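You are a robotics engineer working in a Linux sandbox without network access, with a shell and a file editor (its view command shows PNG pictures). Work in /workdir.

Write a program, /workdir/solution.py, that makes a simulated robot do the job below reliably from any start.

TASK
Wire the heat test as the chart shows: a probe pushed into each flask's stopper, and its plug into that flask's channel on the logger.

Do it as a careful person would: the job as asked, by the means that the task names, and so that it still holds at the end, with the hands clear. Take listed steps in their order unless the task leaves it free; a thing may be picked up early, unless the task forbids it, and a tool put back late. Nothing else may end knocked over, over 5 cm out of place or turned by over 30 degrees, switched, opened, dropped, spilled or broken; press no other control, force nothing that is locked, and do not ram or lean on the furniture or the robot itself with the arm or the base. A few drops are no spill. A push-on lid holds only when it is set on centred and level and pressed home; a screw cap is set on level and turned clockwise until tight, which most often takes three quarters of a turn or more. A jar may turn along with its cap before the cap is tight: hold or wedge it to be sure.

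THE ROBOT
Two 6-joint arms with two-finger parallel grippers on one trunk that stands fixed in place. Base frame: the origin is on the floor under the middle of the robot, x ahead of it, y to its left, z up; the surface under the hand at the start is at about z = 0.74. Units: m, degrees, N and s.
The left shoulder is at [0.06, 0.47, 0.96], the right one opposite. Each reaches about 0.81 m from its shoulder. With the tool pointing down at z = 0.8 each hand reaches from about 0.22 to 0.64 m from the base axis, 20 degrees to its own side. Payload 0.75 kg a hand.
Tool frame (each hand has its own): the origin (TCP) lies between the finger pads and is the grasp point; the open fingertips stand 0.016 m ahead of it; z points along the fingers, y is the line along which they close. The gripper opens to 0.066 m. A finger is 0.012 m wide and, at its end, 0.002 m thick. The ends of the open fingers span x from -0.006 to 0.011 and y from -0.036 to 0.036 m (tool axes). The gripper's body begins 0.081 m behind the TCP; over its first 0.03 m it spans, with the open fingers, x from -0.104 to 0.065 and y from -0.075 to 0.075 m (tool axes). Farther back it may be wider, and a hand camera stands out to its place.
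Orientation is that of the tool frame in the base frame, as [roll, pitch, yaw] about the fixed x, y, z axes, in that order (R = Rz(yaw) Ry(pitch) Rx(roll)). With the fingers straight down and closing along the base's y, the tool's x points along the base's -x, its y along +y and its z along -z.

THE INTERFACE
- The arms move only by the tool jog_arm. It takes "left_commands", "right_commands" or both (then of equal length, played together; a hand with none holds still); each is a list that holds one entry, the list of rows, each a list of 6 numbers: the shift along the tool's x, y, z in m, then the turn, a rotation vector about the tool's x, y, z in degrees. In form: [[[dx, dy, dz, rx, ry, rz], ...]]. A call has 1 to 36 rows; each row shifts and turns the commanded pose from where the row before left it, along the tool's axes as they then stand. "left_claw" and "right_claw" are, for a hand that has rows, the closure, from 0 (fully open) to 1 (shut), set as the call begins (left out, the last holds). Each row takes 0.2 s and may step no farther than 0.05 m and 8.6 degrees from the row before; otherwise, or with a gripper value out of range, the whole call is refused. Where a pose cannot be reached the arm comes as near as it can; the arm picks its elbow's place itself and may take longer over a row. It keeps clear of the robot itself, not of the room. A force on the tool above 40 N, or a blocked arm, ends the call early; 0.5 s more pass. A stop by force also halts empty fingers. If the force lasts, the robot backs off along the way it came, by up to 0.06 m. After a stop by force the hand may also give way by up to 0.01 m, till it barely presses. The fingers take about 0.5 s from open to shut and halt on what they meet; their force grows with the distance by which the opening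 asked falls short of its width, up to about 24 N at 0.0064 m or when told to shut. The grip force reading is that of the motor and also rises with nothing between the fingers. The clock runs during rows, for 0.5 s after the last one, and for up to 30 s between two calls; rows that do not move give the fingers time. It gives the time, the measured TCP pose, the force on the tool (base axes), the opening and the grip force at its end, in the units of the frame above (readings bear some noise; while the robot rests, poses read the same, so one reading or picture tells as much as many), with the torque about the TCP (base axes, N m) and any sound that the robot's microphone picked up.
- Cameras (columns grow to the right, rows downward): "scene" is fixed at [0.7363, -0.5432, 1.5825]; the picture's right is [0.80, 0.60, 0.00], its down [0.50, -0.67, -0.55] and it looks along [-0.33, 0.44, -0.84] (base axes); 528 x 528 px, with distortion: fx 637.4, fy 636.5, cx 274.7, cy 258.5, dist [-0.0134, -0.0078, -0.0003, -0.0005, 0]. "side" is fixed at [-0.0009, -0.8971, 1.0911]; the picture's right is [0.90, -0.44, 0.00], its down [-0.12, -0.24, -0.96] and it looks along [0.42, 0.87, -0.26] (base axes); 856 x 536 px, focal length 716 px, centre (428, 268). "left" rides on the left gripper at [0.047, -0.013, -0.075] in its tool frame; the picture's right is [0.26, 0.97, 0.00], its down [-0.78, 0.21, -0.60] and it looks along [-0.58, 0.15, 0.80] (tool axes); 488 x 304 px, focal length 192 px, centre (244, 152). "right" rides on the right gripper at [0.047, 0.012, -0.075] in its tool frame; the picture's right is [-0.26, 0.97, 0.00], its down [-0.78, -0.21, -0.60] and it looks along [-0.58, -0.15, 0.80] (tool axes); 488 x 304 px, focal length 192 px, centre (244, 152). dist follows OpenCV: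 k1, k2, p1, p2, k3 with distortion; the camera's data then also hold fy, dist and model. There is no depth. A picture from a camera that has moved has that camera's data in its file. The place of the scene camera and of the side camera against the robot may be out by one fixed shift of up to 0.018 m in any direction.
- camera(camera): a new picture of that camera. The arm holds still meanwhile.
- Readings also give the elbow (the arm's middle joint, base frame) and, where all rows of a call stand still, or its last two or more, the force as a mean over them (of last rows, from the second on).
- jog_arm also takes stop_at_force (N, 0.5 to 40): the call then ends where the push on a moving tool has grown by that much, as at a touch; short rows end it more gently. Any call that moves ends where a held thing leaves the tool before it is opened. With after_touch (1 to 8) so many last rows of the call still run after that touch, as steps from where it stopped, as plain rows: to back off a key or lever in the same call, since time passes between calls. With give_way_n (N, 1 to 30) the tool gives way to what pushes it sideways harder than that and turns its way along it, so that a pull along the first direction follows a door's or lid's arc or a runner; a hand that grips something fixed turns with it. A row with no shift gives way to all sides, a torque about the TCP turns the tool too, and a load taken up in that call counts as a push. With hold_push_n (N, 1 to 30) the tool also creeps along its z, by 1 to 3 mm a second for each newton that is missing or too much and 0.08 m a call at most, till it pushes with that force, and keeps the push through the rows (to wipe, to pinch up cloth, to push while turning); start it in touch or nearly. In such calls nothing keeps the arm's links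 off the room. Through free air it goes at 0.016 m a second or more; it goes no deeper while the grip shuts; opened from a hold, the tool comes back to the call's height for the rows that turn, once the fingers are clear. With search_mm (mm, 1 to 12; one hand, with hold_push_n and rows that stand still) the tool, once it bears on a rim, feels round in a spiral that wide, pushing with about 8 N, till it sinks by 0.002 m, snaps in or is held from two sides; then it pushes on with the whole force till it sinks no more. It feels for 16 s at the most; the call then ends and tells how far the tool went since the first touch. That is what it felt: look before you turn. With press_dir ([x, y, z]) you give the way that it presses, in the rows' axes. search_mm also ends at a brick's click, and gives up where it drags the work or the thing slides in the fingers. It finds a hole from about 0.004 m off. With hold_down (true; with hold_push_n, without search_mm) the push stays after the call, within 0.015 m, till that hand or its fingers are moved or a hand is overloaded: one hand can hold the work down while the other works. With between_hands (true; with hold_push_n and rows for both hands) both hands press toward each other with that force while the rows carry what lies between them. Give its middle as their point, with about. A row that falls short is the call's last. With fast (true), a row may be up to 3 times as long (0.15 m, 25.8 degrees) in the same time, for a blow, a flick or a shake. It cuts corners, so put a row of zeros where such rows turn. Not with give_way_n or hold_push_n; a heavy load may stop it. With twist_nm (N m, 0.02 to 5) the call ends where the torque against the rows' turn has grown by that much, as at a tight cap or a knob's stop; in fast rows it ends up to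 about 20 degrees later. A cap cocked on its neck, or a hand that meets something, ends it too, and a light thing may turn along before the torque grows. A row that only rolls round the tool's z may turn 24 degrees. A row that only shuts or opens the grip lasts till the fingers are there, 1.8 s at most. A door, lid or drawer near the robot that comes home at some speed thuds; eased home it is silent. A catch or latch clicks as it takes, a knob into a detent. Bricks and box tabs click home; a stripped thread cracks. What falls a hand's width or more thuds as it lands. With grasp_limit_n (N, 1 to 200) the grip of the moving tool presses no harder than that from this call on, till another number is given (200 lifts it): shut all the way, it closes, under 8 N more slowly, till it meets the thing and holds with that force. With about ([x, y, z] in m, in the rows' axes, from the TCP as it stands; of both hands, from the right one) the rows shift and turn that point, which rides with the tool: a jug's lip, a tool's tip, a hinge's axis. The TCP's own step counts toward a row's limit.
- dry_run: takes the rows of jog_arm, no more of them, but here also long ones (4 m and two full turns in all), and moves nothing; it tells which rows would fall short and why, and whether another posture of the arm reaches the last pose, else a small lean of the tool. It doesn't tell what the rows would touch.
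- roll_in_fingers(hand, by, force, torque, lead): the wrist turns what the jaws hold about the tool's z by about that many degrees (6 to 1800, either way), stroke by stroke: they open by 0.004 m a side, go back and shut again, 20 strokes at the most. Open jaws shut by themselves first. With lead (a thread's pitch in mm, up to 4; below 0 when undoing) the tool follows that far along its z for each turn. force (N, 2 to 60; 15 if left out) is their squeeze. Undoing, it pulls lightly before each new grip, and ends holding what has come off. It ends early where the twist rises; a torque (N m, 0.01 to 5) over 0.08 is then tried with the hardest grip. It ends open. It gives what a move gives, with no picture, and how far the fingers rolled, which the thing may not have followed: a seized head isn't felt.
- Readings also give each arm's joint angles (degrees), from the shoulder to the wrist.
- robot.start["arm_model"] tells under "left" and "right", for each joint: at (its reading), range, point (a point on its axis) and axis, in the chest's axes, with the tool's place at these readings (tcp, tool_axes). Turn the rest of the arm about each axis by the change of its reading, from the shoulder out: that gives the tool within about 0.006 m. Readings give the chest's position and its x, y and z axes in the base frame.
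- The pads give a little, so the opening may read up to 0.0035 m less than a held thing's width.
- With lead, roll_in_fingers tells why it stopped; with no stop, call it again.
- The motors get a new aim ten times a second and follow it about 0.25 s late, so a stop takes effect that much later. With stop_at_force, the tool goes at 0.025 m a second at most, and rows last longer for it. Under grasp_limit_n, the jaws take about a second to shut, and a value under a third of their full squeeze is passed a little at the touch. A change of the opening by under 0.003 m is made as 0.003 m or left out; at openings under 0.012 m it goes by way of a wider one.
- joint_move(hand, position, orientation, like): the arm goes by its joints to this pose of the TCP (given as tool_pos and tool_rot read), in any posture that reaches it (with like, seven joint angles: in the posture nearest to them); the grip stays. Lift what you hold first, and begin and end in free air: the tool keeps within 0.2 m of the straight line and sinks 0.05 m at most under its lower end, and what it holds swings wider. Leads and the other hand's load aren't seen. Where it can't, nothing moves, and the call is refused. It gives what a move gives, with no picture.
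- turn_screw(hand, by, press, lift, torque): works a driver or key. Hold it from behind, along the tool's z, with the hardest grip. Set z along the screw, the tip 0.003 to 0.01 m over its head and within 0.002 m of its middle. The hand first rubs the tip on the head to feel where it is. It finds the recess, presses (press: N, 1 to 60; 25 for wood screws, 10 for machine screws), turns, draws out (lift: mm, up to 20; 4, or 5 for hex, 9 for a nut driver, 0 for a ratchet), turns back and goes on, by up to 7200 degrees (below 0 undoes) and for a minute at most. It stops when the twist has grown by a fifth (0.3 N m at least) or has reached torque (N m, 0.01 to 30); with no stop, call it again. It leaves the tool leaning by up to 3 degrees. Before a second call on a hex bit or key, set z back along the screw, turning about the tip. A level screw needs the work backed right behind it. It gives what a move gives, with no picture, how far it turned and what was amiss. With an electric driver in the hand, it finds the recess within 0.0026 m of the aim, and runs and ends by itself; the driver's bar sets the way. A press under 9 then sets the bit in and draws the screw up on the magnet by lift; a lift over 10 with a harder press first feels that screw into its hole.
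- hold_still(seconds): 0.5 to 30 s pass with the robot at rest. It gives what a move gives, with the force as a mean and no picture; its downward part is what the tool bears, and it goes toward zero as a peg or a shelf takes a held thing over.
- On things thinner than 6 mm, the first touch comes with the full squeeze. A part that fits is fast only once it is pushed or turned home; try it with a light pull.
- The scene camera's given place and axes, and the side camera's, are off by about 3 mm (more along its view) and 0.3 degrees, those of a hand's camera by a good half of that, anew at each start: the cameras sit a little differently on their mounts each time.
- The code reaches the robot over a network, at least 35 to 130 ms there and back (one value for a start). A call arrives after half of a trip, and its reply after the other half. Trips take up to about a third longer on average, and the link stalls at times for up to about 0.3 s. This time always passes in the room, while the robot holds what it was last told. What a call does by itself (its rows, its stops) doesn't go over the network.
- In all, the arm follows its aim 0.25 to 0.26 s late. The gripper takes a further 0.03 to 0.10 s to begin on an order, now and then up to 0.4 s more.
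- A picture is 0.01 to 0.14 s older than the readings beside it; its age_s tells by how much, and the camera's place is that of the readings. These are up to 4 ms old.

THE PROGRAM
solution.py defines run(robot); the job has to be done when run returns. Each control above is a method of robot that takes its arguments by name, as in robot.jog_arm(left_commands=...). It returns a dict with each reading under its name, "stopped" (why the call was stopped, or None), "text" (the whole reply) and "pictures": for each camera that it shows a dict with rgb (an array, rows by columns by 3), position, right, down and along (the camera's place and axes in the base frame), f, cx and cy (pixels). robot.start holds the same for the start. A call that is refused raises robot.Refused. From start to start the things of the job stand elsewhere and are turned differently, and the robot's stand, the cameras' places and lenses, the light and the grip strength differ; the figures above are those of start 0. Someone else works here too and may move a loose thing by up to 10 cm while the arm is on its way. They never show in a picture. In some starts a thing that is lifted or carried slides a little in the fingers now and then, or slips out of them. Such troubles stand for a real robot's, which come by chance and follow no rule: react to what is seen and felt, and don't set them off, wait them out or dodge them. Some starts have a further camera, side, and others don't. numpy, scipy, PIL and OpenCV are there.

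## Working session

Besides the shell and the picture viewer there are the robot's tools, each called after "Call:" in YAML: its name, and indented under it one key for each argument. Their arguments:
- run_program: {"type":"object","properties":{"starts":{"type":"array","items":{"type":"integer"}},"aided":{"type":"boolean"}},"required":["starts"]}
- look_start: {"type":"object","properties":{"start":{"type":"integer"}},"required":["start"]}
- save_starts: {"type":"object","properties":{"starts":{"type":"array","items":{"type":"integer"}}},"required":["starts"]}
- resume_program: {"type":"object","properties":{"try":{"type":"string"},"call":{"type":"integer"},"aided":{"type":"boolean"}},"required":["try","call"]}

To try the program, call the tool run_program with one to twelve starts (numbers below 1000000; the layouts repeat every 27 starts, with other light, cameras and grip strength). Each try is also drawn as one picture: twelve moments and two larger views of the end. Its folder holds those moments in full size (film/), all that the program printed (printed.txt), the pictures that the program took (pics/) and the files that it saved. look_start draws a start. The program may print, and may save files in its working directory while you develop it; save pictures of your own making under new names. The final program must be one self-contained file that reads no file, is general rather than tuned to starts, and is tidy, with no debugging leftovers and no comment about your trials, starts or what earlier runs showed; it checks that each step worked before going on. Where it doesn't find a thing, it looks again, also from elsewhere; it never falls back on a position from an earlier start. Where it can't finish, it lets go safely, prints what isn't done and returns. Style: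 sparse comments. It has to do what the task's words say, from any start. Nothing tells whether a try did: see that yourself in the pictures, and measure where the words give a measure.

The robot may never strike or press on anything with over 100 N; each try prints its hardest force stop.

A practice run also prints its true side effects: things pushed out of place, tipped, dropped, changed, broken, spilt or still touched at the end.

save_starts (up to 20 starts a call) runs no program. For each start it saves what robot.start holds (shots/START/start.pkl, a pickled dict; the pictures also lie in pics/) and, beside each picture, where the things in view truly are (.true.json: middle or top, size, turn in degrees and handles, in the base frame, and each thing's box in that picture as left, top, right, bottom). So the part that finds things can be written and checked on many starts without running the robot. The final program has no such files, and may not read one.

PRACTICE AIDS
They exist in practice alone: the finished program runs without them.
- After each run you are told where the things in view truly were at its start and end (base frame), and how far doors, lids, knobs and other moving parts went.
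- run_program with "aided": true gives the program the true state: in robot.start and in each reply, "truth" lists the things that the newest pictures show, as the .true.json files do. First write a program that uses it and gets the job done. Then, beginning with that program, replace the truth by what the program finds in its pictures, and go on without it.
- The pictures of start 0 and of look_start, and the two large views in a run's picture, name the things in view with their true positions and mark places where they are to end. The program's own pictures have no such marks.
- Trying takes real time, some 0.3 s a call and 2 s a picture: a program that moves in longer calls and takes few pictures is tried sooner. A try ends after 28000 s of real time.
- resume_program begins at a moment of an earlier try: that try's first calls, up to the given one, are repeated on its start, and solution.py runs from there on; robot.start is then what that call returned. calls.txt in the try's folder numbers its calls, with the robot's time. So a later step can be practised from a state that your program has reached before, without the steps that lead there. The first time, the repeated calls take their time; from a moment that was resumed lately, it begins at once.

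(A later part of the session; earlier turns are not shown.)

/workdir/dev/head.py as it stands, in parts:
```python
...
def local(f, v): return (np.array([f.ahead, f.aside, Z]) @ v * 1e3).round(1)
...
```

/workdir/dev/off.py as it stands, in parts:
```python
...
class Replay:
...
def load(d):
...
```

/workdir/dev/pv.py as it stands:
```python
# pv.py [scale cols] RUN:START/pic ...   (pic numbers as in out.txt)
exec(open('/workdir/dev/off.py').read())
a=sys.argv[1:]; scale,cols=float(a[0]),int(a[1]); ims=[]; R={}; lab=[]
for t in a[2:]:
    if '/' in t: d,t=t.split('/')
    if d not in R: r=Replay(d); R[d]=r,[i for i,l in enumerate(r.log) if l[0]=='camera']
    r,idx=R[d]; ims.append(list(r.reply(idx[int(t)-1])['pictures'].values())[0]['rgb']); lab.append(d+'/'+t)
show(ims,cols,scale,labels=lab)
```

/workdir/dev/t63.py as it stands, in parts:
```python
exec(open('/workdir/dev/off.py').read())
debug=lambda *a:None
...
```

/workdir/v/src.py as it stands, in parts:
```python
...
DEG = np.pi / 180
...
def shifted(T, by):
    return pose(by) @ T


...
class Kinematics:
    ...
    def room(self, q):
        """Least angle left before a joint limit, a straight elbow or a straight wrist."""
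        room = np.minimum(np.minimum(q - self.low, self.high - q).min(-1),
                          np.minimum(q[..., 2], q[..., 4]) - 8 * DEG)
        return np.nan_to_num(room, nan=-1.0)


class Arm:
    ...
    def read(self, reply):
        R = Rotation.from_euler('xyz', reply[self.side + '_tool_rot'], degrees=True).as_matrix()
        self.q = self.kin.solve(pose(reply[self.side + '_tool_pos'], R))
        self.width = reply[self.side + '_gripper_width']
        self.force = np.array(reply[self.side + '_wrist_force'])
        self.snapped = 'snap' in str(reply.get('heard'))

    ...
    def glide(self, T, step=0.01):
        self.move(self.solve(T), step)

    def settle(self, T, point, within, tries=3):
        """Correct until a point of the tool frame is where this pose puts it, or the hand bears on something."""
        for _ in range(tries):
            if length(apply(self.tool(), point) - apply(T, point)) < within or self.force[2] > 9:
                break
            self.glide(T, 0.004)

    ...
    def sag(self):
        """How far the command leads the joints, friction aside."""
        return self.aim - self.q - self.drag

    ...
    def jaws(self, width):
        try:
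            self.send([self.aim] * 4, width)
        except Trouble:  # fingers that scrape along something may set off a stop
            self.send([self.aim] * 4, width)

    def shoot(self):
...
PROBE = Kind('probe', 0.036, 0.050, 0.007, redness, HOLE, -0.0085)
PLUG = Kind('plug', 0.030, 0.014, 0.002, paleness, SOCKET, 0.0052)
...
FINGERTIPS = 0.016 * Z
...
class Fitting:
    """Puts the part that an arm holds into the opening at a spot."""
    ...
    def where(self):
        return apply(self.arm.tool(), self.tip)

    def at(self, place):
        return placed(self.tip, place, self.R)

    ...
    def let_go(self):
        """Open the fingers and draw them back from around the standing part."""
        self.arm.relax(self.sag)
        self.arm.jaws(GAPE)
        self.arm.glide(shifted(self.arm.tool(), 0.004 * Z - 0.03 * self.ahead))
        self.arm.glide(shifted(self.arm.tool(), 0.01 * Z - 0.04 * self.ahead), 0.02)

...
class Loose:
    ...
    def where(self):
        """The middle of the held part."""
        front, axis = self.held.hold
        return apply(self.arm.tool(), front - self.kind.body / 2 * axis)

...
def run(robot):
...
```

View /workdir/v/a.png

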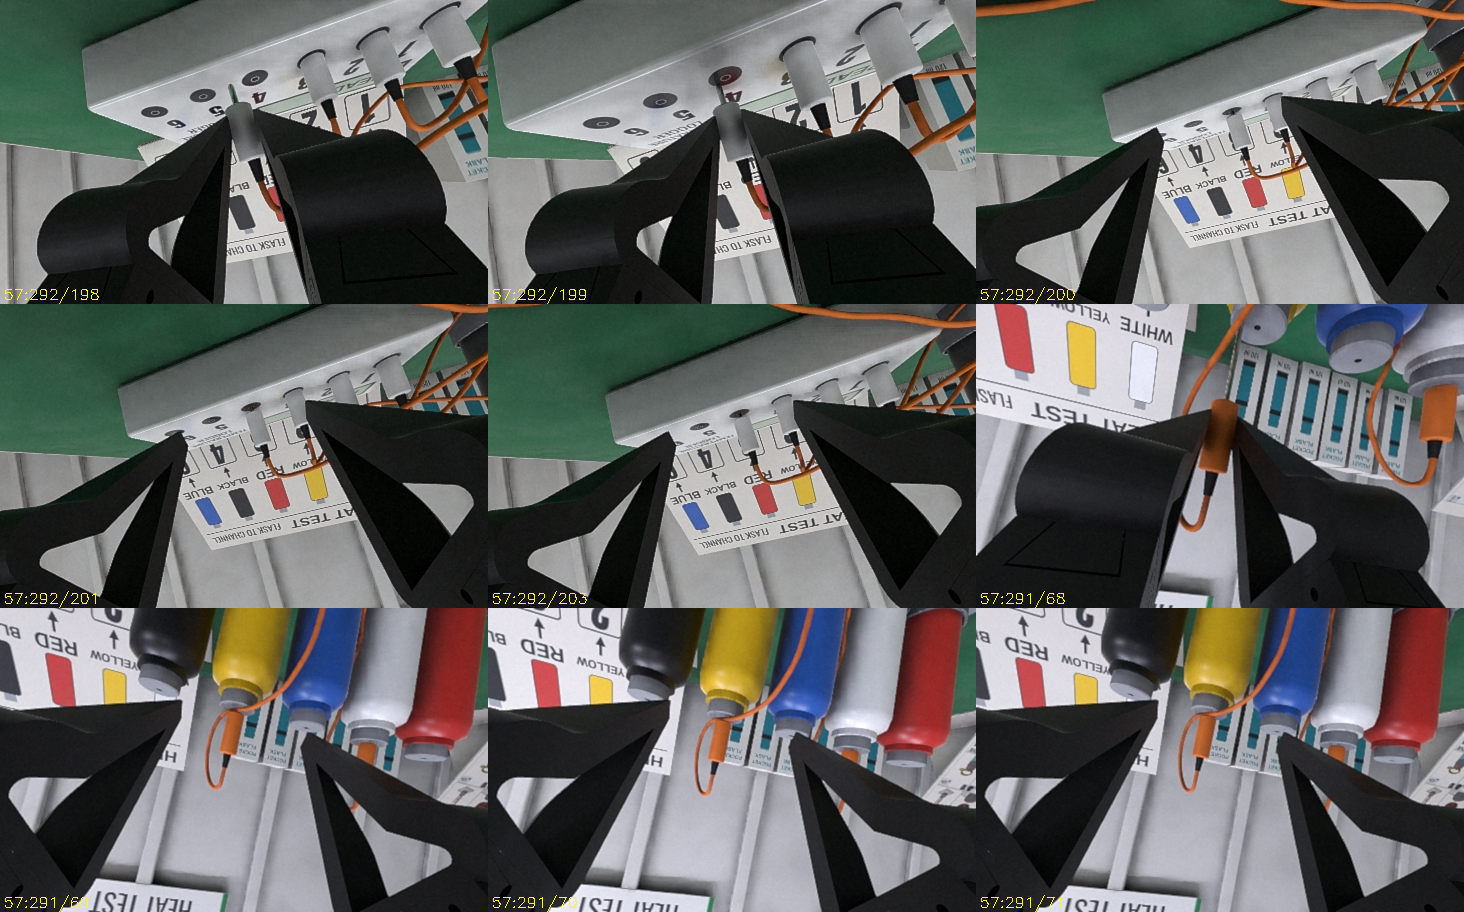

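```bash
cd /workdir; cat > dev/t71.py <<'E'
import re,glob,collections,numpy as np
num=lambda s:[float(x) for x in s.split()]
for f in sorted(glob.glob('runs/05[4-7]_start*/out.txt')):
    L=open(f).read().split('\n'); P=[]; out=[]; kind=None; prev=True
    for l in L:
        if ' marks ' in l:
            m=re.search(r'marks \[\[(-?[\d.]+)',l); kind='probe' if float(m.group(1))<-33.2 else 'plug'
        if '  push' in l:
            g=re.findall(r'\[([^\]]*)\]',l); P.append((num(g[1]),num(g[2]),l.endswith('True')))
        if ' seat ' in l and P:
            sn=[i for i,p in enumerate(P) if p[2]]
            k=sn[0] if sn else len(P)-1
            fz=max(p[1][2] for p in P[:k+1])
            if kind=='plug': out.append(('%.0f'%fz if sn else 'X%.0f(%s)'%(fz,l.split()[-1])))
            P=[]
    print(f[5:-8],*out)
E
python3 dev/t71.py; grep -n "width\|== grasp\| down " runs/057_start292/out.txt | cut -c1-120 | head -60
```

```text
054_start237 16 13 18 16 13
054_start238 18 21 14 13 14
054_start239 16 18 17 15 13
054_start240 19 16 15 16 X27(6.5) 15
054_start241 16 13 12 14 14
054_start242 X23(7.5) 14 17 16 12 21
054_start243 14 19 17 18 15
054_start244 14 13 15 14 14
054_start245 X28(5.0) 14 20 12 17 16
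054_start246 14 14 14 17 17
054_start247 13 15 18 12 11
054_start249 13 17 21 13 13
055_start250 16 16 X24(5.7) 15 19 18
055_start251 14 12 15 22 15
055_start252 14 19 19 15 20
055_start253 15 14 18 12 21
055_start254 14 16 12 24 16
055_start255 12 14 26 14 X29(6.5) 15
055_start256 17 14 12 14 13
055_start257 24 11 X25(6.0) 13 13 16
055_start258 13 19 15 12 19
055_start259 12 13 19 21 12
055_start260 X27(5.2) 13 X24(2.0) 9 X25(5.2) 20 14 X29(5.2) 13
055_start261 15 12 16 27 18 X31(1.8)
056_start246 13 14 13 15 15
056_start252 13 16 18 18 16
056_start259 13 12 15 20 11
056_start261 15 21 14 18
056_start262 13 14 13 22 14
056_start263 11 13 X26(8.5) 25 22 15
056_start265 14 15 13 12 13
056_start268 13 13 27 14 14
056_start273 X22(5.7) 14 18 15 27
056_start277 X25(7.0) 16 14 22 22 17
056_start286 13 12 15 13 18
056_start288 X26(6.7) 13 X25(6.5) 14 12 17 25
057_start261 14 14 12 13 14
057_start273 24 22 15 16 12
057_start289 13 13 13 13 14
057_start290 12 11 12 26 15
057_start291 20 14 13 15 16
057_start292 13 18 21 X24(5.5) X28(5.5) X28(5.5) X30(5.5) 13
057_start293 21 19 16 14 13
057_start294 X25(7.0) 15 X29(7.5) 13 X27(5.0) 9 X26(8.2) 24 X25(8.0) 19
057_start295 18 12 X29(6.5) 16 16 14
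057_start296 16 13 18 14 16
057_start297 13 22 21 28 16
057_start298 15 X28(6.0) 24 X25(5.7) 14 25 X24(6.7) 14
14:[c62 p29] == grasp plug 2 [ 0.3616 -0.3903] [-0.1 -1. ] [40.  0.  0.]
17:[c70 p31] down [ 0.3  0.3 -0.9] [ 0.6 -0.4  2.8]
18:[c71 p31] width 0.0126
27:[c79 p34] == grasp probe 4 [0.4169 0.2279] [0.11 0.99] [43. 15. -6.]
30:[c89 p36] down [ 0.5 -0.9  0.1] [-0.7 -0.1  1.3]
31:[c90 p36] width 0.0116
39:[c108 p39] == grasp plug 2 [ 0.3173 -0.3673] [-0.37 -0.93] [40.  0.  0.]
42:[c115 p41] down [ 0.3 -0.3  1. ] [-2.1 -1.6  2.3]
43:[c116 p41] width 0.0126
53:[c127 p45] == grasp probe 4 [0.4185 0.214 ] [0.19 0.98] [43. 21.  6.]
56:[c139 p47] down [-0.3  0.3  0.2] [-2.   2.6  2. ]
57:[c140 p47] width 0.0101
64:[c157 p50] == grasp plug 1 [ 0.4253 -0.2197] [ 0.17 -0.99] [ 20. -28.   0.]
67:[c167 p52] down [-0.2  0.6 -0.6] [-2.4 -1.   0.7]
68:[c168 p52] width 0.0135
71:[c180 p53] == grasp plug 1 [ 0.3768 -0.1818] [ 0.68 -0.73] [43.  0.  0.]
74:[c187 p55] down [1.3 0.6 0.2] [-0.8 -0.6  2.8]
75:[c188 p55] width 0.0126
84:[c196 p58] == grasp probe 3 [0.4148 0.4088] [0.03 1.  ] [43. 21.  0.]
87:[c208 p60] down [-0.8  0.7 -0.5] [-2.4  1.3  2.7]
88:[c209 p60] width 0.0126
157:[c320 p75] == grasp plug 2 [ 0.2769 -0.3165] [-0.62 -0.78] [43.  0.  0.]
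160:[c328 p77] down [0.2 0.  1.2] [-3.  -1.3  1.2]
161:[c329 p77] width 0.0126
170:[c337 p80] == grasp probe 4 [0.4421 0.2431] [-0.07  1.  ] [20. 35.  0.]
173:[c352 p82] down [-0.4  0.5  0.3] [ 1.4 -3.6 -2.7]
174:[c353 p82] width 0.0
181:[c372 p85] == grasp plug 2 [ 0.2868 -0.2268] [-0.46 -0.89] [43.  0.  0.]
184:[c379 p87] down [-0.1 -0.2  0.4] [-2.9 -3.8  3.3]
185:[c380 p87] width 0.0126
198:[c400 p94] == grasp probe 4 [0.4429 0.2196] [-0.06  1.  ] [ 0. 35.  0.]
201:[c413 p96] down [-0.7 -0.5 -0.4] [-3.1  3.5  1.9]
202:[c415 p96] width 0.0
209:[c432 p99] == grasp plug 0 [ 0.3769 -0.2067] [ 0.71 -0.71] [43.  0.  0.]
212:[c442 p101] down [ 0.2 -0.1 -1. ] [ 3.   3.3 -4.3]
213:[c443 p101] width 0.0126
222:[c451 p104] == grasp probe 1 [0.3249 0.367 ] [-0.02  1.  ] [43.  0.  0.]
225:[c458 p106] down [-0.  -0.7  0.9] [-2.2  2.   1.5]
226:[c459 p106] width 0.0125
295:[c566 p120] == grasp plug 2 [ 0.3356 -0.2813] [ 0.43 -0.91] [43.  0.  0.]
298:[c575 p122] down [-0.1 -0.2 -0.7] [-1.5 -1.9  2.3]
299:[c576 p122] width 0.0132
312:[c598 p130] == grasp probe 4 [0.4358 0.1653] [-0.01  1.  ] [ 0. 28.  0.]
315:[c609 p132] down [-0.2 -0.8  0.4] [-3.2  3.4  2.5]
316:[c610 p132] width 0.002
323:[c629 p135] == grasp plug 2 [ 0.3855 -0.3807] [ 0.79 -0.62] [43.  0.  0.]
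326:[c636 p137] down [0.5 1.2 0.7] [-1.6 -1.7  1.8]
327:[c637 p137] width 0.0125
339:[c656 p144] == grasp probe 4 [0.4425 0.1175] [0.04 1.  ] [ 20.  28. -12.]
347:[c678 p148] == grasp plug 2 [ 0.432  -0.4081] [ 0.59 -0.81] [43.  0.  0.]
350:[c687 p150] down [-0.9  0.5 -0.2] [ 2.1  1.2 -4.5]
351:[c688 p150] width 0.0133
364:[c708 p157] == grasp probe 4 [0.4424 0.0901] [0.01 1.  ] [ 35.  20. -24.]
367:[c719 p159] down [ 1.3  0.7 -0.2] [ 1.7 -1.8  1.1]
368:[c720 p159] width 0.0127
410:[c789 p165] == grasp probe 4 [0.3391 0.3386] [0.33 0.94] [43.  0.  0.]
413:[c798 p167] down [ 0.6 -0.4 -0.6] [ 1.3 -1.3 -2.1]
414:[c799 p167] width 0.0126
456:[c864 p178] == grasp plug 3 [ 0.2669 -0.3896] [ 0.03 -1.  ] [43.  0. -6.]
459:[c872 p180] down [ 0.4 -0.4 -0.5] [-0.1 -0.7  2. ]
```

```bash
cd /workdir; cat src/b_arm.py; sed -n 1,45p src/d_find.py
```

```text
class Kinematics:
    """Closed-form model of one arm; angles are waist, shoulder, elbow, roll, pitch, roll."""
    SIGN = np.array([-1, 1, 1, -1, 1, -1])
    FLANGE = turn(Y, np.pi / 2)

    def __init__(self, model, chest):
        moving = [i for i, (low, high) in enumerate(model['range']) if high > low]
        points = np.array(model['point'])[moving] + chest
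        tool = pose(model['tcp'] + chest, np.array(model['tool_axes']).T)
        self.shoulder = points[1]
        self.links = length(np.diff([points[1], points[2], points[4], tool[:3, 3]], axis=0))
        zero = self.solve(tool) - self.SIGN * np.radians(model['at'])[moving]
        zero[[0, 3, 4, 5]] = 0
        limits = np.radians(model['range'])[moving] * self.SIGN[:, None] + zero[:, None]
        self.low, self.high = np.sort(limits).T

    def joints(self, q):
        """Elbow, wrist and tool pose."""
        q = np.moveaxis(q, -1, 0)
        R = turn(Z, q[0]) @ turn(Y, q[1])
        elbow = self.shoulder + self.links[0] * R[..., 0]
        R = R @ turn(Y, q[2])
        wrist = elbow + self.links[1] * R[..., 0]
        R = R @ turn(X, q[3]) @ turn(Y, q[4]) @ turn(X, q[5])
        return elbow, wrist, pose(wrist + self.links[2] * R[..., 0], R @ self.FLANGE)

    def tool(self, q):
        return self.joints(q)[2]

    def solve(self, T):
        """Elbow-up angles with a positive wrist pitch; nan where the arm is too short."""
        a, b, c = self.links
        w = T[..., :3, 3] - c * T[..., :3, 2] - self.shoulder
        d = length(w)
        with np.errstate(invalid='ignore'):
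            q0 = np.arctan2(w[..., 1], w[..., 0])
            q1 = -np.arcsin(w[..., 2] / d) - np.arccos((a * a + d * d - b * b) / (2 * a * d))
            q2 = np.arccos((d * d - a * a - b * b) / (2 * a * b))
            M = turn(Y, -q1 - q2) @ turn(Z, -q0) @ T[..., :3, :3] @ self.FLANGE.T
            return np.stack([q0, q1, q2, np.arctan2(M[..., 1, 0], -M[..., 2, 0]),
                             np.arccos(np.clip(M[..., 0, 0], -1, 1)),
                             np.arctan2(M[..., 0, 1], M[..., 0, 2])], -1)

    def room(self, q):
        """Least angle left before a joint limit, a straight elbow or a straight wrist."""
        room = np.minimum(np.minimum(q - self.low, self.high - q).min(-1),
                          np.minimum(q[..., 2], q[..., 4]) - 8 * DEG)
        return np.nan_to_num(room, nan=-1.0)


class Arm:
    """One arm with its calibration; poses are true poses in the base frame."""
    OPENING = 0.066
    FRICTION = np.array([0.12, 0.72, 0.36, 0.18, 0.26, 0.08]) * DEG
    GIVE = np.array([0.2, 0.21, 0.19, 0.95, 0.39, 2.5]) * DEG  # for each N m

    def __init__(self, robot, side):
        self.robot, self.side = robot, side
        self.sign = 1 if side == 'left' else -1
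        start = robot.start
        self.kin = Kinematics(start['arm_model'][side], np.array(start['chest position']))
        self.calibration = np.zeros(15)
        self.read(start)
        self.aim = self.q.copy()
        self.drag = np.zeros(6)
        self.mount = self.lens = None
        self.trail, self.offsets = [], []

    def read(self, reply):
        R = Rotation.from_euler('xyz', reply[self.side + '_tool_rot'], degrees=True).as_matrix()
        self.q = self.kin.solve(pose(reply[self.side + '_tool_pos'], R))
        self.width = reply[self.side + '_gripper_width']
        self.force = np.array(reply[self.side + '_wrist_force'])
        self.snapped = 'snap' in str(reply.get('heard'))

    def holds(self):
        return 0.0112 < self.width < 0.0155

    def losing_grip(self):
        """Whether the pads have come past the widest line of the round part between them."""
        return self.width < 0.01225

    def tool(self, q=None, calibration=None):
        c = self.calibration if calibration is None else calibration
        return shifted(self.kin.tool((self.q if q is None else q) + c[:6]), c[6:9])

    def eye(self, calibration=None):
        """The camera's pose in the tool frame."""
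        c = self.calibration if calibration is None else calibration
        return self.mount @ pose(c[9:12], rotation(c[12:]))

    def solve(self, T):
        return self.kin.solve(shifted(T, -self.calibration[6:9])) - self.calibration[:6]

    def send(self, aims, width=None):
        """Play a list of commanded joint angles."""
        options = {} if width is None else {self.side + '_claw': float(np.clip(1 - width / self.OPENING, 0, 1))}
        for first in range(0, len(aims), 36):
            part = np.array(aims[first:first + 36])
            poses = self.kin.tool(np.vstack([self.aim, part]))
            steps = inverse(poses[:-1]) @ poses[1:]
            rows = np.hstack([steps[:, :3, 3], rotation_vector(steps[:, :3, :3]) / DEG])
            lead = self.aim - self.q
            try:
                reply = self.robot.jog_arm(**{self.side + '_commands': [rows.tolist()]}, **options)
            except self.robot.Refused as refusal:
                raise Trouble(f'a move was refused ({refusal})')
            self.read(reply)
            self.aim = part[-1]
            self.drag = np.clip(self.drag + self.aim - self.q - lead, -self.FRICTION, self.FRICTION)
            if reply['stopped']:
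                self.aim, self.drag = self.q.copy(), np.zeros(6)
                raise Trouble(f"the {self.side} arm was stopped ({reply['stopped']})")

    def steps_to(self, q, step):
        """Joint-space steps from the present command to q."""
        count = 1
        while True:
            aims = np.linspace(self.aim, q, count + 1)
            T = self.kin.tool(aims)
            steps = inverse(T[:-1]) @ T[1:]
            need = max(length(steps[:, :3, 3]).max() / step, np.abs(aims[1] - aims[0]).max() / (8 * DEG),
                       length(rotation_vector(steps[:, :3, :3])).max() / min(7.5 * DEG, 5 * step))
            if need <= 1:
                return aims[1:]
            count = max(count + 1, int(count * need))

    def move(self, q, step=0.03, sag=None):
        """Go to joint angles, leading each joint by its friction and its sag."""
        if not self.kin.room(q) > -6 * DEG:
            raise Trouble(f'a pose is out of reach of the {self.side} arm')
        error = q - self.q
        drag = self.drag + (np.sign(error) * self.FRICTION - self.drag) * np.minimum(abs(error) / (0.1 * DEG), 1)
        if sag is None:
            sag = self.sag() * (1 if abs(error).max() < 6 * DEG else 0.3)
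        self.send(self.steps_to(q + drag + sag, step))
        if length(self.tool()[:3, 3] - self.tool(q)[:3, 3]) > 0.04:
            self.relax(np.clip(sag, -1.5 * DEG, 1.5 * DEG))
            raise Trouble(f'the {self.side} arm was held back')

    def glide(self, T, step=0.01):
        self.move(self.solve(T), step)

    def settle(self, T, point, within, tries=3):
        """Correct until a point of the tool frame is where this pose puts it, or the hand bears on something."""
        for _ in range(tries):
            if length(apply(self.tool(), point) - apply(T, point)) < within or self.force[2] > 9:
                break
            self.glide(T, 0.004)

    def land(self, T, point):
        """Come down to a pose in short steps, or rest lightly on what the hand meets before it."""
        sag = self.sag()
        for _ in range(7):
            gap = apply(self.tool(), point) - apply(T, point)
            if length(gap) < 0.0015:
                break
            self.glide(shifted(T, max(gap[2] - 0.0025, 0) * Z), 0.004)
            if self.force[2] > 9:
                self.relax(sag)
                break

    def sag(self):
        """How far the command leads the joints, friction aside."""
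        return self.aim - self.q - self.drag

    def sag_under(self, point, force):
        """The further sag with which a point of the tool frame exerts a force."""
        levers = (apply(self.tool(self.q + 1e-5 * np.eye(6)), point) - apply(self.tool(), point)) / 1e-5
        return self.GIVE * (levers @ force)

    def relax(self, sag):
        """Take back any push that the command has built up since it had this sag."""
        self.send(self.steps_to(self.q + sag, 0.012))
        self.drag = np.zeros(6)

    def jaws(self, width):
        try:
            self.send([self.aim] * 4, width)
        except Trouble:  # fingers that scrape along something may set off a stop
            self.send([self.aim] * 4, width)

    def shoot(self):
        picture = self.robot.camera(camera=self.side)['pictures'][self.side]
        if self.mount is None:
            self.mount = inverse(self.kin.tool(self.q)) @ camera_pose(picture)
        shot = Shot(self, picture)
        self.lens = self.lens or shot
        return shot


def ramp(value, low, high):
    return np.clip((value - low) / (high - low), 0, 1)


def orange(rgb):
    r, g, b = np.moveaxis(rgb + 4, -1, 0)
    return np.minimum(ramp((r - g) / (r + g), 0.0, 0.16), ramp((g - b) / (g + b), 0.04, 0.16))


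def green(rgb):
    r, g, b = np.moveaxis(rgb + 4, -1, 0)
    return (g > 1.2 * r) & (g > 1.08 * b)


def redness(rgb):
    return np.log((rgb[..., 0] + 15) / (rgb[..., 1] + 15))


def paleness(rgb):
    return np.log(np.maximum(rgb.min(-1), 40) + 15)


# An opening is a dark spot of the first radius, with plain ground at the second.
SOCKET, HOLE = (0.007, 0.0115), (0.002, 0.008)
Kind = namedtuple('Kind', 'name body pin play tone opening beside')
PROBE = Kind('probe', 0.036, 0.050, 0.007, redness, HOLE, -0.0085)
PLUG = Kind('plug', 0.030, 0.014, 0.002, paleness, SOCKET, 0.0052)
RADIUS, BOOT = 0.0075, 0.012
SPAN = 0.53  # from a probe to its plug, with the lead just slack
FLASK_HEIGHT, FLASK_PITCH, FLASK_RADIUS, STOPPER_RADIUS = 0.192, 0.066, 0.029, 0.017
LOGGER_HEIGHT, SOCKET_PITCH, SOCKETS = 0.050, 0.038, 6
LOGGER_MIDDLE, LOGGER_HALF = np.array([0.035, 0, 0]), np.array([0.061, 0.126, LOGGER_HEIGHT])

Part = namedtuple('Part', 'centre axis score')


def peaks(score, least, apart):
    """Indices of the local maxima, best first."""
    top = (score == ndimage.maximum_filter(score, apart)) & (score > least)
    return np.argwhere(top)[np.argsort(-score[top])]


def find_parts(shot, kind, centre, half):
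```

```bash
cd /workdir; grep " touch " runs/05[67]_start*/out.txt | awk '$NF>0.05' | cut -c1-100; python3 dev/pv.py 1 3 57:291/48 63 64 65 66 67 68 69 71; ls dev/e*.py | tail -3; ls -t dev/e*.py | head -2 | xargs tail -n 40; cat build.py
```

```text
runs/056_start259/out.txt:[c328 p71] touch [ 0.3 -0.6] 2.8 0.67
runs/056_start262/out.txt:[c630 p114] touch [1.5 0.4] 2.8 0.39
runs/057_start289/out.txt:[c597 p113] touch [ 0.  -0.1] 1.6 0.19
runs/057_start290/out.txt:[c868 p142] touch [ 5.8 -7. ] 1.8 0.33
runs/057_start291/out.txt:[c316 p68] touch [6.1 0.2] 0.8 0.64
dev/ed9.py
dev/errfit.py
dev/errfit2.py
==> dev/ed29.py <==
'''"""Yaws for going into an opening, the degrees of joint travel that each leaves, and its joint angles."""''')
sub('g_fit.py','''        room.travel(arm, stopper @ placed(FINGERTIPS, np.array([-0.085, 0.035 * side, up]), aimed(-side * 15 * DEG, tilt * DEG)))
''','''        view = placed(FINGERTIPS, np.array([-0.085, 0.035 * side, up]), aimed(-side * 15 * DEG, tilt * DEG))
        room.travel(arm, stopper @ view)
''')
sub('g_fit.py','''        self.yaw = yaws[ok[(np.minimum(slack[ok], 25) - 0.2 * abs(yaws[ok] / DEG) + 3000 * np.minimum(gap, 0.008)).argmax()]]
''','''        worth = np.minimum(slack[ok], 25) - 0.2 * abs(yaws[ok] / DEG) + 3000 * np.minimum(gap, 0.008)
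        self.yaw = yaws[ok[worth.argmax()]]
''')
sub('g_fit.py','''                if floor < self.where()[2] < mouth[2] - 0.3 * self.kind.play and length((self.where() - place)[:2]) < 0.003:
                    self.press(self.where(), -force * Z, self.kind.play / 2)
''','''                tip = self.where()
                if floor < tip[2] < mouth[2] - 0.3 * self.kind.play and length((tip - place)[:2]) < 0.003:
                    self.press(tip, -force * Z, self.kind.play / 2)
''')
sub('h_loose.py','''if shot.arm is self.arm for part in''','''if shot.arm is self.arm
                          for part in''')
sub('h_loose.py','''+ 0.002) - 0.01 * new.score
                 for new in found]''','''+ 0.002)
                 - 0.01 * new.score for new in found]''')
sub('h_loose.py','''"""Bring the places up to date, searching ever wider until the wanted parts are seen; returns the numbers seen."""''',
'''"""Bring the places up to date, searching ever wider for the wanted parts; returns the numbers seen."""''')
sub('h_loose.py','''            points = np.vstack([centres, grid[(length(grid[:, None] - centres).min(1) < reach) & (self.room.distance(grid) > 0)]])
''','''            near = length(grid[:, None] - centres).min(1) < reach
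            points = np.vstack([centres, grid[near & (self.room.distance(grid) > 0)]])
''')
sub('h_loose.py','''        T = grasp_pose(self.kind, np.array(centre), heading(self.arm.sign * np.radians([90, 75, 60, 45])), self.held.grasp)[0]
''','''        axes = heading(self.arm.sign * np.radians([90, 75, 60, 45]))
        T = grasp_pose(self.kind, np.array(centre), axes, self.held.grasp)[0]
''')
sub('h_loose.py','''"""Get a part into the hand; one that is held poorly, or unfit for its insertion, is laid down and taken anew."""''',
'''"""Get a part into the hand; if the hold is poor or unfit for its insertion, lay it down and take it anew."""''')
sub('h_loose.py','''                self.carry(shifted(self.arm.tool(), -inward * unit(self.arm.sign * Y + (self.where()[0] - 0.33) / 0.1 * X)))
''','''                outward = unit(self.arm.sign * Y + (self.where()[0] - 0.33) / 0.1 * X)
                self.carry(shifted(self.arm.tool(), -inward * outward))
''')
sub('i_job.py','''        probe_way, plug_way = self.probes.way(probe_pose, plug_pose[:3, 3]), self.plugs.way(plug_pose, self.probes.where())
''','''        probe_way = self.probes.way(probe_pose, plug_pose[:3, 3])
        plug_way = self.plugs.way(plug_pose, self.probes.where())
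''')

==> dev/ed28.py <==
exec(open('/workdir/dev/sub.py').read())
between('a_geom.py','def wrap(angle):','def turn(axis','')
between('c_shot.py','    def at_height(','    def free(','')
sub('f_grasp.py','''    strip, _, tone, _ = part_strip(shots, kind, hold)
    ridge''','''    tone = part_strip(shots, kind, hold)[2]
    ridge''')
import sys,glob
src=''.join(open(f).read() for f in sorted(glob.glob('/workdir/src/*.py')))
if __name__=='__main__':
    if sys.argv[1]=='final':
        import re
        src=re.sub(r'^ *debug\(.*\n','',src,flags=re.M)
    else:
        src+='\ndebug=print\n'+(open(sys.argv[2]).read() if len(sys.argv)>2 and sys.argv[2]!='-' else '')+open('/workdir/dev/head.py').read()+'\nRESUME=%r\n'%(sys.argv[3:] or None)
    open('/workdir/solution.py','w').write(src)
```

View /workdir/v/a.png

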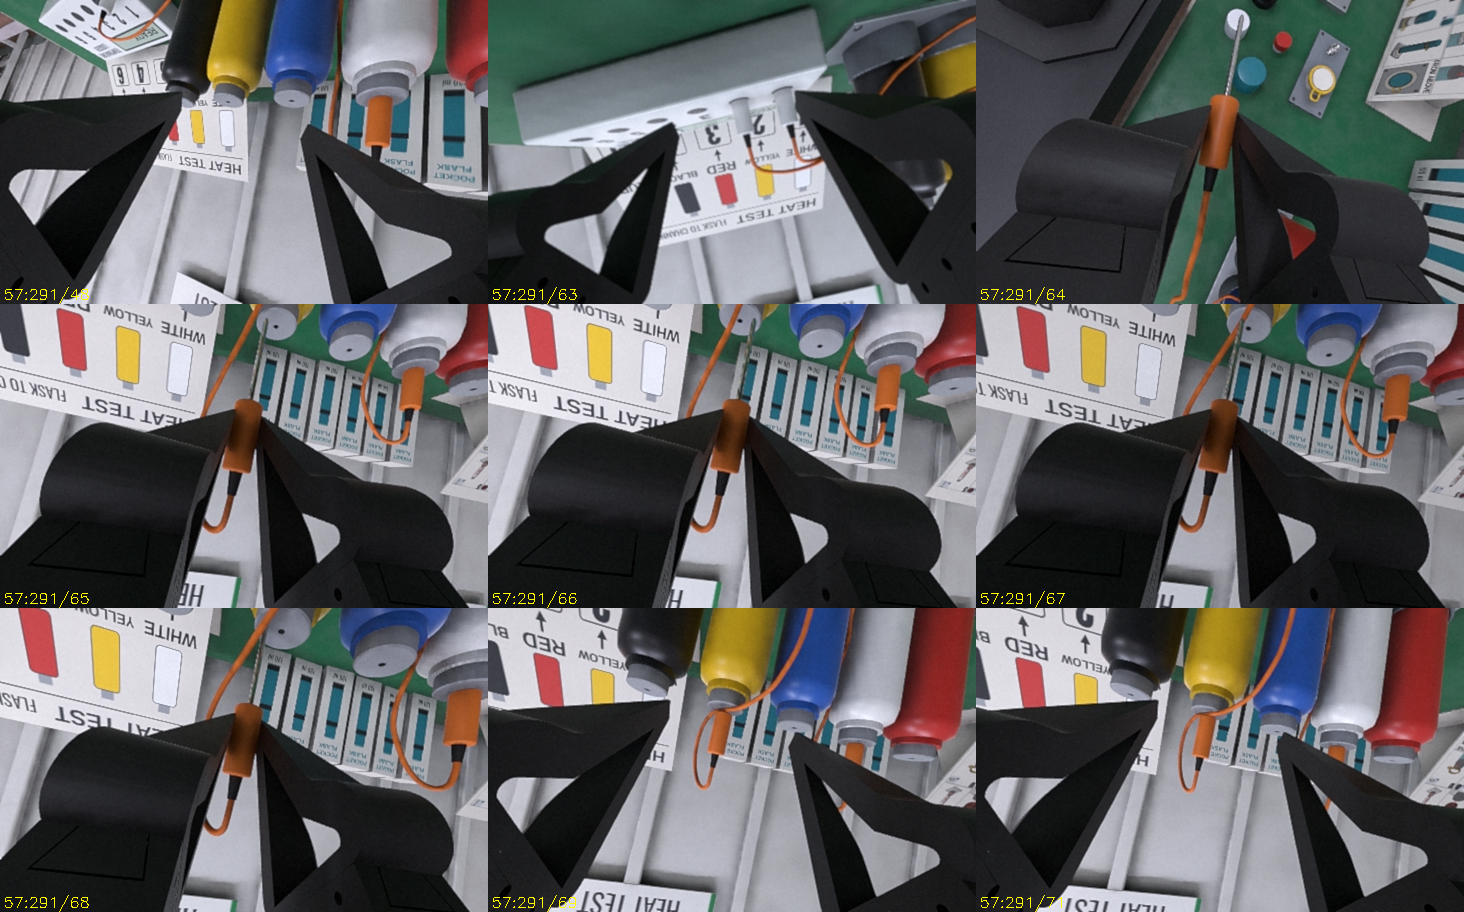

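```bash
cd /workdir; cat dev/head.py; ls -t dev/e[0-9]*.py | head -2 | xargs tail -n 45; sed -n '1005,1012p' runs/057_start292/calls.txt | cut -c1-150; grep -n "^ *98[0-9]\b" runs/057_start292/calls.txt | cut -c1-120 | head
```

```text
import sys, pickle, time, traceback
np.set_printoptions(precision=4, suppress=True, linewidth=200)
def local(f, v): return (np.array([f.ahead, f.aside, Z]) @ v * 1e3).round(1)
class Rec:
    def __init__(s, robot):
        s.r = robot; s.start = robot.start; s.Refused = robot.Refused; s.log = []; s.npic = 0; s.old = []
        if RESUME:
            s.start, log = pickle.load(open('/workdir/runs/%s/rec.pkl' % RESUME[0], 'rb')); s.old = log[:int(RESUME[1])]
    def __getattr__(s, name):
        def call(**kw):
            assert len(s.log) < globals().get('CAP', 1700), 'cap'
            if len(s.log) < len(s.old):
                entry = s.old[len(s.log)]; assert entry[0] == name, ('replay', len(s.log), entry[0], name); s.log.append(entry)
                if isinstance(entry[2], str): raise s.Refused(entry[2])
                for k, v in kw.items():
                    if k.endswith('commands') and (np.shape(v) != np.shape(entry[1][k]) or abs(np.array(v) - entry[1][k]).max() > 2e-3): print('REPLAY DIFFERS')
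                r = dict(entry[2]); r['pictures'] = {k: {**p, 'rgb': cv2.imdecode(p['rgb'], 1)} for k, p in r['pictures'].items()}
                s.npic += bool(r['pictures']); s.last = r
                return r
            try: r = getattr(s.r, name)(**kw)
            except s.Refused as e:
                s.log.append((name, kw, str(e))); raise
            c = dict(r); c['pictures'] = {k: {**p, 'rgb': cv2.imencode('.png', np.asarray(p['rgb']))[1]} for k, p in (r.get('pictures') or {}).items()}
            s.npic += bool(c['pictures']); s.log.append((name, kw, c)); s.last = r
            return r
        return call
_run = run
def run(robot):
    rec = Rec(robot); old = sys.stdout
    class Out:
        def __init__(s): s.f = open('out.txt', 'w', buffering=1); s.nl = True
        def write(s, t):
            if s.nl and t: s.f.write('[c%d p%d] ' % (len(rec.log), rec.npic))
            s.f.write(t); s.nl = t.endswith('\n') if t else s.nl
        def flush(s): pass
    sys.stdout = Out()
    try: _run(rec)
    except Exception: print(traceback.format_exc())
    finally:
        sys.stdout = old
        pickle.dump((rec.start, rec.log), open('rec.pkl', 'wb'))
        print('\n'.join(l[:130] for l in open('out.txt').read().split('\n') if re.search('] (Trying|Looking|Going|Not done|All leads|Traceback|Nothing)', l))[:700])
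import re
==> dev/e14.py <==

def peek(job):
    job.left.robot.camera(camera='side')
def wire(self):
    room, left, right, plugs = self.room, self.left, self.right, self.plugs
    room.follow_logger(right)
    plugs.scan([])
    plug = [n for n,p in plugs.parts.items() if room.covers_lead(p)][0]
    plugs.pinch(plug, plugs.plan(plug, False)[0])
    logger = room.logger_frame()
    start, here = right.tool(), apply(inverse(logger), plugs.where())
    print('here', here)
    for out in np.arange(0.02, 0.27, 0.03):
        right.glide(shifted(start, logger[:3,:3] @ [max(-0.02-here[0], -0.3*out), -out, 0]), 0.006)
        print('out', round(out,2), plugs.where(), right.force, right.width, left.force); peek(self)
        plugs.check_lead()
    plugs.lay_down()
    peek(self)
    room.follow_logger(right)
    self.probes.scan([])
Job.wire=wire
CAP=240

==> dev/e11.py <==

def peek(arm):
    arm.robot.camera(camera='side')
def stop(self,socket): raise SystemError
Job.plug_in=stop
CAP=240
1005 1375.1 s jog_arm
1006 1376.5 s jog_arm
1007 1377.7 s jog_arm
1008 1379.2 s jog_arm
1009 1379.3 s camera
1010 1380.9 s jog_arm
1011 1382.7 s jog_arm
1012 1383.8 s jog_arm
980:980 1346.3 s jog_arm
981:981 1347.5 s jog_arm
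982:982 1348.4 s jog_arm
983:983 1349.8 s jog_arm
984:984 1351.4 s jog_arm
985:985 1352.8 s jog_arm
986:986 1353.9 s jog_arm
987:987 1355.5 s jog_arm
988:988 1355.6 s camera
989:989 1357.2 s jog_arm
```

```bash
cd /workdir; cat dev/off.py; cat > dev/t72.py <<'E'
# t72.py RUN:START CALL...  pickle the Fitting at the seat check that follows these calls
exec(open('/workdir/dev/off.py').read())
import copy
debug=lambda *a:None
name=sys.argv[1]; calls=[int(c) for c in sys.argv[2:]]
r=Replay(name)
_push=Fitting.push; cur=[None]
def push(self):
    cur[0]=self; return _push(self)
Fitting.push=push
_sp=stands_proud
def stands_proud(shot,kind,spot):
    v=_sp(shot,kind,spot); n=r.i
    if n in calls:
        f=cur[0]
        for a in f.room.arms: a.robot=None
        views=f.room.views; f.room.views={}
        st=lambda o:{k:v for k,v in o.__dict__.items()}
        pickle.dump((f,v),open('/workdir/dev/fit_%s_%d.pkl'%(name.replace(':','_'),n),'wb'))
        for a in f.room.arms: a.robot=r
        f.room.views=views
        print('saved',n,v,flush=True)
        if n==max(calls): sys.exit()
    return v
run(r)
E
```

```text
import sys,glob,pickle,json,time
sys.path.insert(0,'/workdir')
from build import src
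exec(compile(src,'/workdir/v/src.py','exec')); open('/workdir/v/src.py','w').write(src)
debug=print
np.set_printoptions(precision=4,suppress=True,linewidth=200)
def local(f, v): return (np.array([f.ahead, f.aside, Z]) @ v * 1e3).round(1)
class End(Exception): pass
class Replay:
    class Refused(Exception): pass
    def __init__(s,d):
        s.dir=glob.glob("/workdir/runs/"+(f"{int(d):03d}_*" if ":" not in str(d) else "%03d_start%s"%(int(d.split(":")[0]),d.split(":")[1])))[0]; s.start,s.log=pickle.load(open(s.dir+'/rec.pkl','rb')); s.i=0; s.npic=0
    def reply(s,i):
        r=s.log[i][2]
        if isinstance(r,str): raise s.Refused(r)
        r=dict(r); r['pictures']={k:{**p,'rgb':cv2.imdecode(p['rgb'],1)} for k,p in r['pictures'].items()}; return r
    def pics(s): return [(i,k,p) for i,l in enumerate(s.log) if l[0]=='camera' for k,p in s.reply(i)['pictures'].items()]
    def __getattr__(s,name):
        def call(**kw):
            if s.i>=len(s.log) or s.log[s.i][0]!=name: raise End((s.i,name))
            s.i+=1; s.npic+=name=='camera'; s.last=s.reply(s.i-1); return s.last
        return call
def show(ims,cols=3,scale=1,name='a',labels=None):
    ims=[cv2.resize(np.ascontiguousarray(i if i.ndim==3 else np.dstack([i]*3)).clip(0,255).astype('uint8'),None,fx=scale,fy=scale,interpolation=cv2.INTER_CUBIC if scale>1 else cv2.INTER_AREA) for i in ims]
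    for k,i in enumerate(ims): cv2.putText(i,str(k if labels is None else labels[k]),(3,i.shape[0]-5),0,0.5,(255,255,0),1)
    H=max(i.shape[0] for i in ims);W=max(i.shape[1] for i in ims)
    ims=[cv2.copyMakeBorder(i,0,H-i.shape[0],0,W-i.shape[1],0) for i in ims]
    while len(ims)%cols: ims.append(ims[0]*0)
    cv2.imwrite(f'/workdir/v/{name}.png',np.vstack([np.hstack(ims[i:i+cols]) for i in range(0,len(ims),cols)])[...,::-1])
def load(d):
    r=Replay(d); arms=[Arm(r,s) for s in('left','right')]; shots=[]
    for i,(name,kw,rep) in enumerate(r.log):
        if name=='camera' and kw['camera'] in('left','right'):
            a=arms[kw['camera']=='right']; p=r.reply(i)['pictures'][a.side]
            if a.mount is None: a.mount=inverse(a.kin.tool(a.q))@camera_pose(p)
            s=Shot(a,p); s.truth=rep.get('truth'); s.call=i; shots.append(s)
        elif isinstance(rep,dict) and 'left_tool_pos' in rep:
            for a in arms: a.read(rep)
    return r,arms,shots
def grid(x0,x1,y0,y1,z,res):
    Xs,Ys=np.meshgrid(np.arange(x1,x0,-res),np.arange(y1,y0,-res),indexing='ij'); return np.dstack([Xs,Ys,Xs*0+z])
import io,contextlib,os
def loadcal(d):
    r,arms,shots=load(d); f=r.dir+'/cal.pkl'
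    if os.path.exists(f):
        for a,c in zip(arms,pickle.load(open(f,'rb'))): a.calibration=c
    else:
        with contextlib.redirect_stdout(io.StringIO()): calibrate(arms,shots[:26])
        pickle.dump([a.calibration for a in arms],open(f,'wb'))
    for s in shots: s.locate()
    return r,arms,shots
```

```bash
cd /workdir; (python3 dev/t72.py 57:292 988 1009 > /tmp/t72.log 2>&1 &) ; cat > dev/e15.py <<'E'

def load_fit(path, robot):
    import pickle, os, time
    G = globals()
    class U(pickle.Unpickler):
        def find_class(s, m, n): return G[n] if m == '__main__' else super().find_class(m, n)
    f, proud = U(open(path, 'rb')).load()
    fix = lambda k: PLUG if k.name == 'plug' else PROBE
    f.kind = fix(f.kind); f.room.standing = [(fix(k), i) for k, i in f.room.standing]
    for a in f.room.arms: a.robot = robot
    return f, proud
def run(robot):
    exec(open('/workdir/dev/exp.py').read(), globals()); experiment(robot)
E
cat > dev/exp.py <<'E'
def experiment(robot):
    self, proud = load_fit('/workdir/dev/fit_57_292_988.pkl', robot)
    arm, kind = self.arm, self.kind
    print('yaw', self.yaw / DEG, 'hold', self.hold, 'proud', proud)
    corner = FINGERTIPS + 0.007 * X
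    self.tip = corner + (kind.body + kind.pin) * self.hold.axis
    T = self.at(self.spot + (proud - kind.pin + 0.004) * Z)
    arm.jaws(0.02)
    arm.glide(shifted(T, -0.025 * self.ahead))
    arm.glide(T)
    arm.settle(T, corner, 0.001)
    arm.shoot()
    arm.jaws(0.008)
    print('width', arm.width, arm.force, local(self, self.where() - self.spot))
    arm.shoot()
    self.sag = arm.sag()
    print('snapped', self.push())
    arm.shoot()
    self.let_go()
    arm.jaws(arm.OPENING)
    print('proud', stands_proud(arm.shoot(), kind, self.spot))
E
python3 build.py dev dev/e15.py; sleep 200; cat /tmp/t72.log
```

```text
Trying again with the plug for socket 1: the left arm was stopped (stopped in row 3 (left hand): the held thing left the tool; the commanded pose is now the measured one).
Going on although a probe has slipped out.
Trying again with the plug for socket 1: the fingers did not close on a probe alone.
Trying again with the plug for socket 2: the fingers did not close on a probe alone.
Trying again with the plug for socket 2: the fingers did not close on a probe alone.
Trying again with the plug for socket 3: the fingers did not close on a probe alone.
Trying again with the plug for socket 3: a probe is not where it was.
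Trying again with the plug for socket 4: the fingers did not close on a probe alone.
saved 988 0.005499999999999998
saved 1009 0.005499999999999998
```

Call:
resume_program:
  try: "057_start292"
  call: 988

```text
start 292: the program ran to its end; ended at 1382 s after 26 calls; force stops 0; side effects: heat lead probe is still touched; picture: runs/058_start292/film.png
truly, at the start (base frame, m): probe lead middle [0.238, -0.071, 0.743]; temperature probe middle [0.219, 0.272, 0.747], turned 3.0 degrees; logger plug middle [0.252, -0.394, 0.747], turned -177.0 degrees; probe lead middle [0.262, 0.05, 0.743]; temperature probe middle [0.267, 0.382, 0.747], turned -1.0 degrees; logger plug middle [0.255, -0.261, 0.747], turned 179.0 degrees; probe lead middle [0.384, -0.074, 0.743]; temperature probe middle [0.42, 0.267, 0.747], turned -3.0 degrees; logger plug middle [0.349, -0.395, 0.747], turned 174.0 degrees; probe lead middle [0.332, 0.063, 0.743]; temperature probe middle [0.323, 0.395, 0.747], turned 1.0 degrees; logger plug middle [0.336, -0.248, 0.747], turned -179.0 degrees; probe lead middle [0.401, 0.091, 0.743]; temperature probe middle [0.418, 0.435, 0.747], turned -3.0 degrees; logger plug middle [0.385, -0.231, 0.747], turned 177.0 degrees; test flask middle [0.495, 0.152, 0.839], turned -90.0 degrees
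truly, at the end (base frame, m): probe lead middle [0.374, -0.023, 0.766]; temperature probe middle [0.231, 0.218, 0.748], turned 59.0 degrees; logger plug middle [0.319, -0.314, 0.748], turned 165.0 degrees; probe lead middle [0.406, 0.089, 0.872]; temperature probe middle [0.335, 0.363, 1.0], turned 41.0 degrees; logger plug middle [0.457, -0.151, 0.804], turned -160.0 degrees; probe lead middle [0.489, 0.11, 0.894]; temperature probe middle [0.495, 0.35, 0.931], turned -9.0 degrees; logger plug middle [0.458, -0.112, 0.804], turned 167.0 degrees; probe lead middle [0.481, 0.077, 0.848]; temperature probe middle [0.495, 0.152, 0.931], turned -19.0 degrees; logger plug middle [0.458, -0.074, 0.804], turned -149.0 degrees; probe lead middle [0.468, 0.159, 0.834]; temperature probe middle [0.495, 0.284, 0.931], turned -18.0 degrees; logger plug middle [0.459, -0.036, 0.804], turned -156.0 degrees; temperature logger middle [0.49, -0.132, 0.765], turned -91.0 degrees
```

```bash
cd /workdir; cut -c1-150 runs/058_start292/out.txt; python3 dev/pv.py 1 2 58:292/1 2 3 4
```

```text
[c0 p0] yaw 0.0 hold Hold(front=array([0.0095, 0.0001, 0.0227]), axis=array([ 0.7426, -0.0944,  0.663 ])) proud 0.005499999999999998
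[c8 p1] width 0.0071 [ 0.6  1.5 -2.5] [ 0.3 -0.  -3.8]
[c10 p2]   push [-0.4 -0.3 -6.2] [-0.2  1.   5.5] 3 [ 0.2  0.1 -0. ] False
[c11 p2]   push [ 1.1  1.1 -6.8] [-0.5 -0.5  8.4] 5 [-0.2 -0.4  0.3] False
[c12 p2]   push [ 1.4  1.7 -6.9] [-2.1 -3.3  8.1] 8 [-0.  -0.1 -0.3] False
[c13 p2]   push [ 3.   1.7 -7.2] [ 0.5 -0.1 11.7] 11 [-0.2 -0.2  0.3] False
[c14 p2]   push [ 3.1  2.2 -7.4] [ 0.  -1.2 14.4] 14 [-0.2 -0.2  0.2] False
[c15 p2]   push [ 3.1  2.6 -7.3] [-1.3 -2.9 18.5] 17 [-0.  -0.  -0.3] False
[c16 p2]   push [ 3.3  3.3 -7.4] [ 1.4  1.1 20.1] 20 [-0.4 -0.1  0.1] False
[c17 p2]   push [ 3.6  3.  -7.6] [ 0.3 -2.  21.2] 22 [-0.  -0.2  0. ] False
[c18 p2]   push [  0.6   2.9 -11.7] [ 3.6 -1.3 22.4] 20 [-0.2  0.5 -0.1] True
[c19 p2]   push [  3.1   2.5 -11.9] [-1.1  0.  25.1] 23 [-0.1 -0.5  0. ] False
[c19 p2] snapped True
[c26 p4] proud -0.0007500000000000007
```

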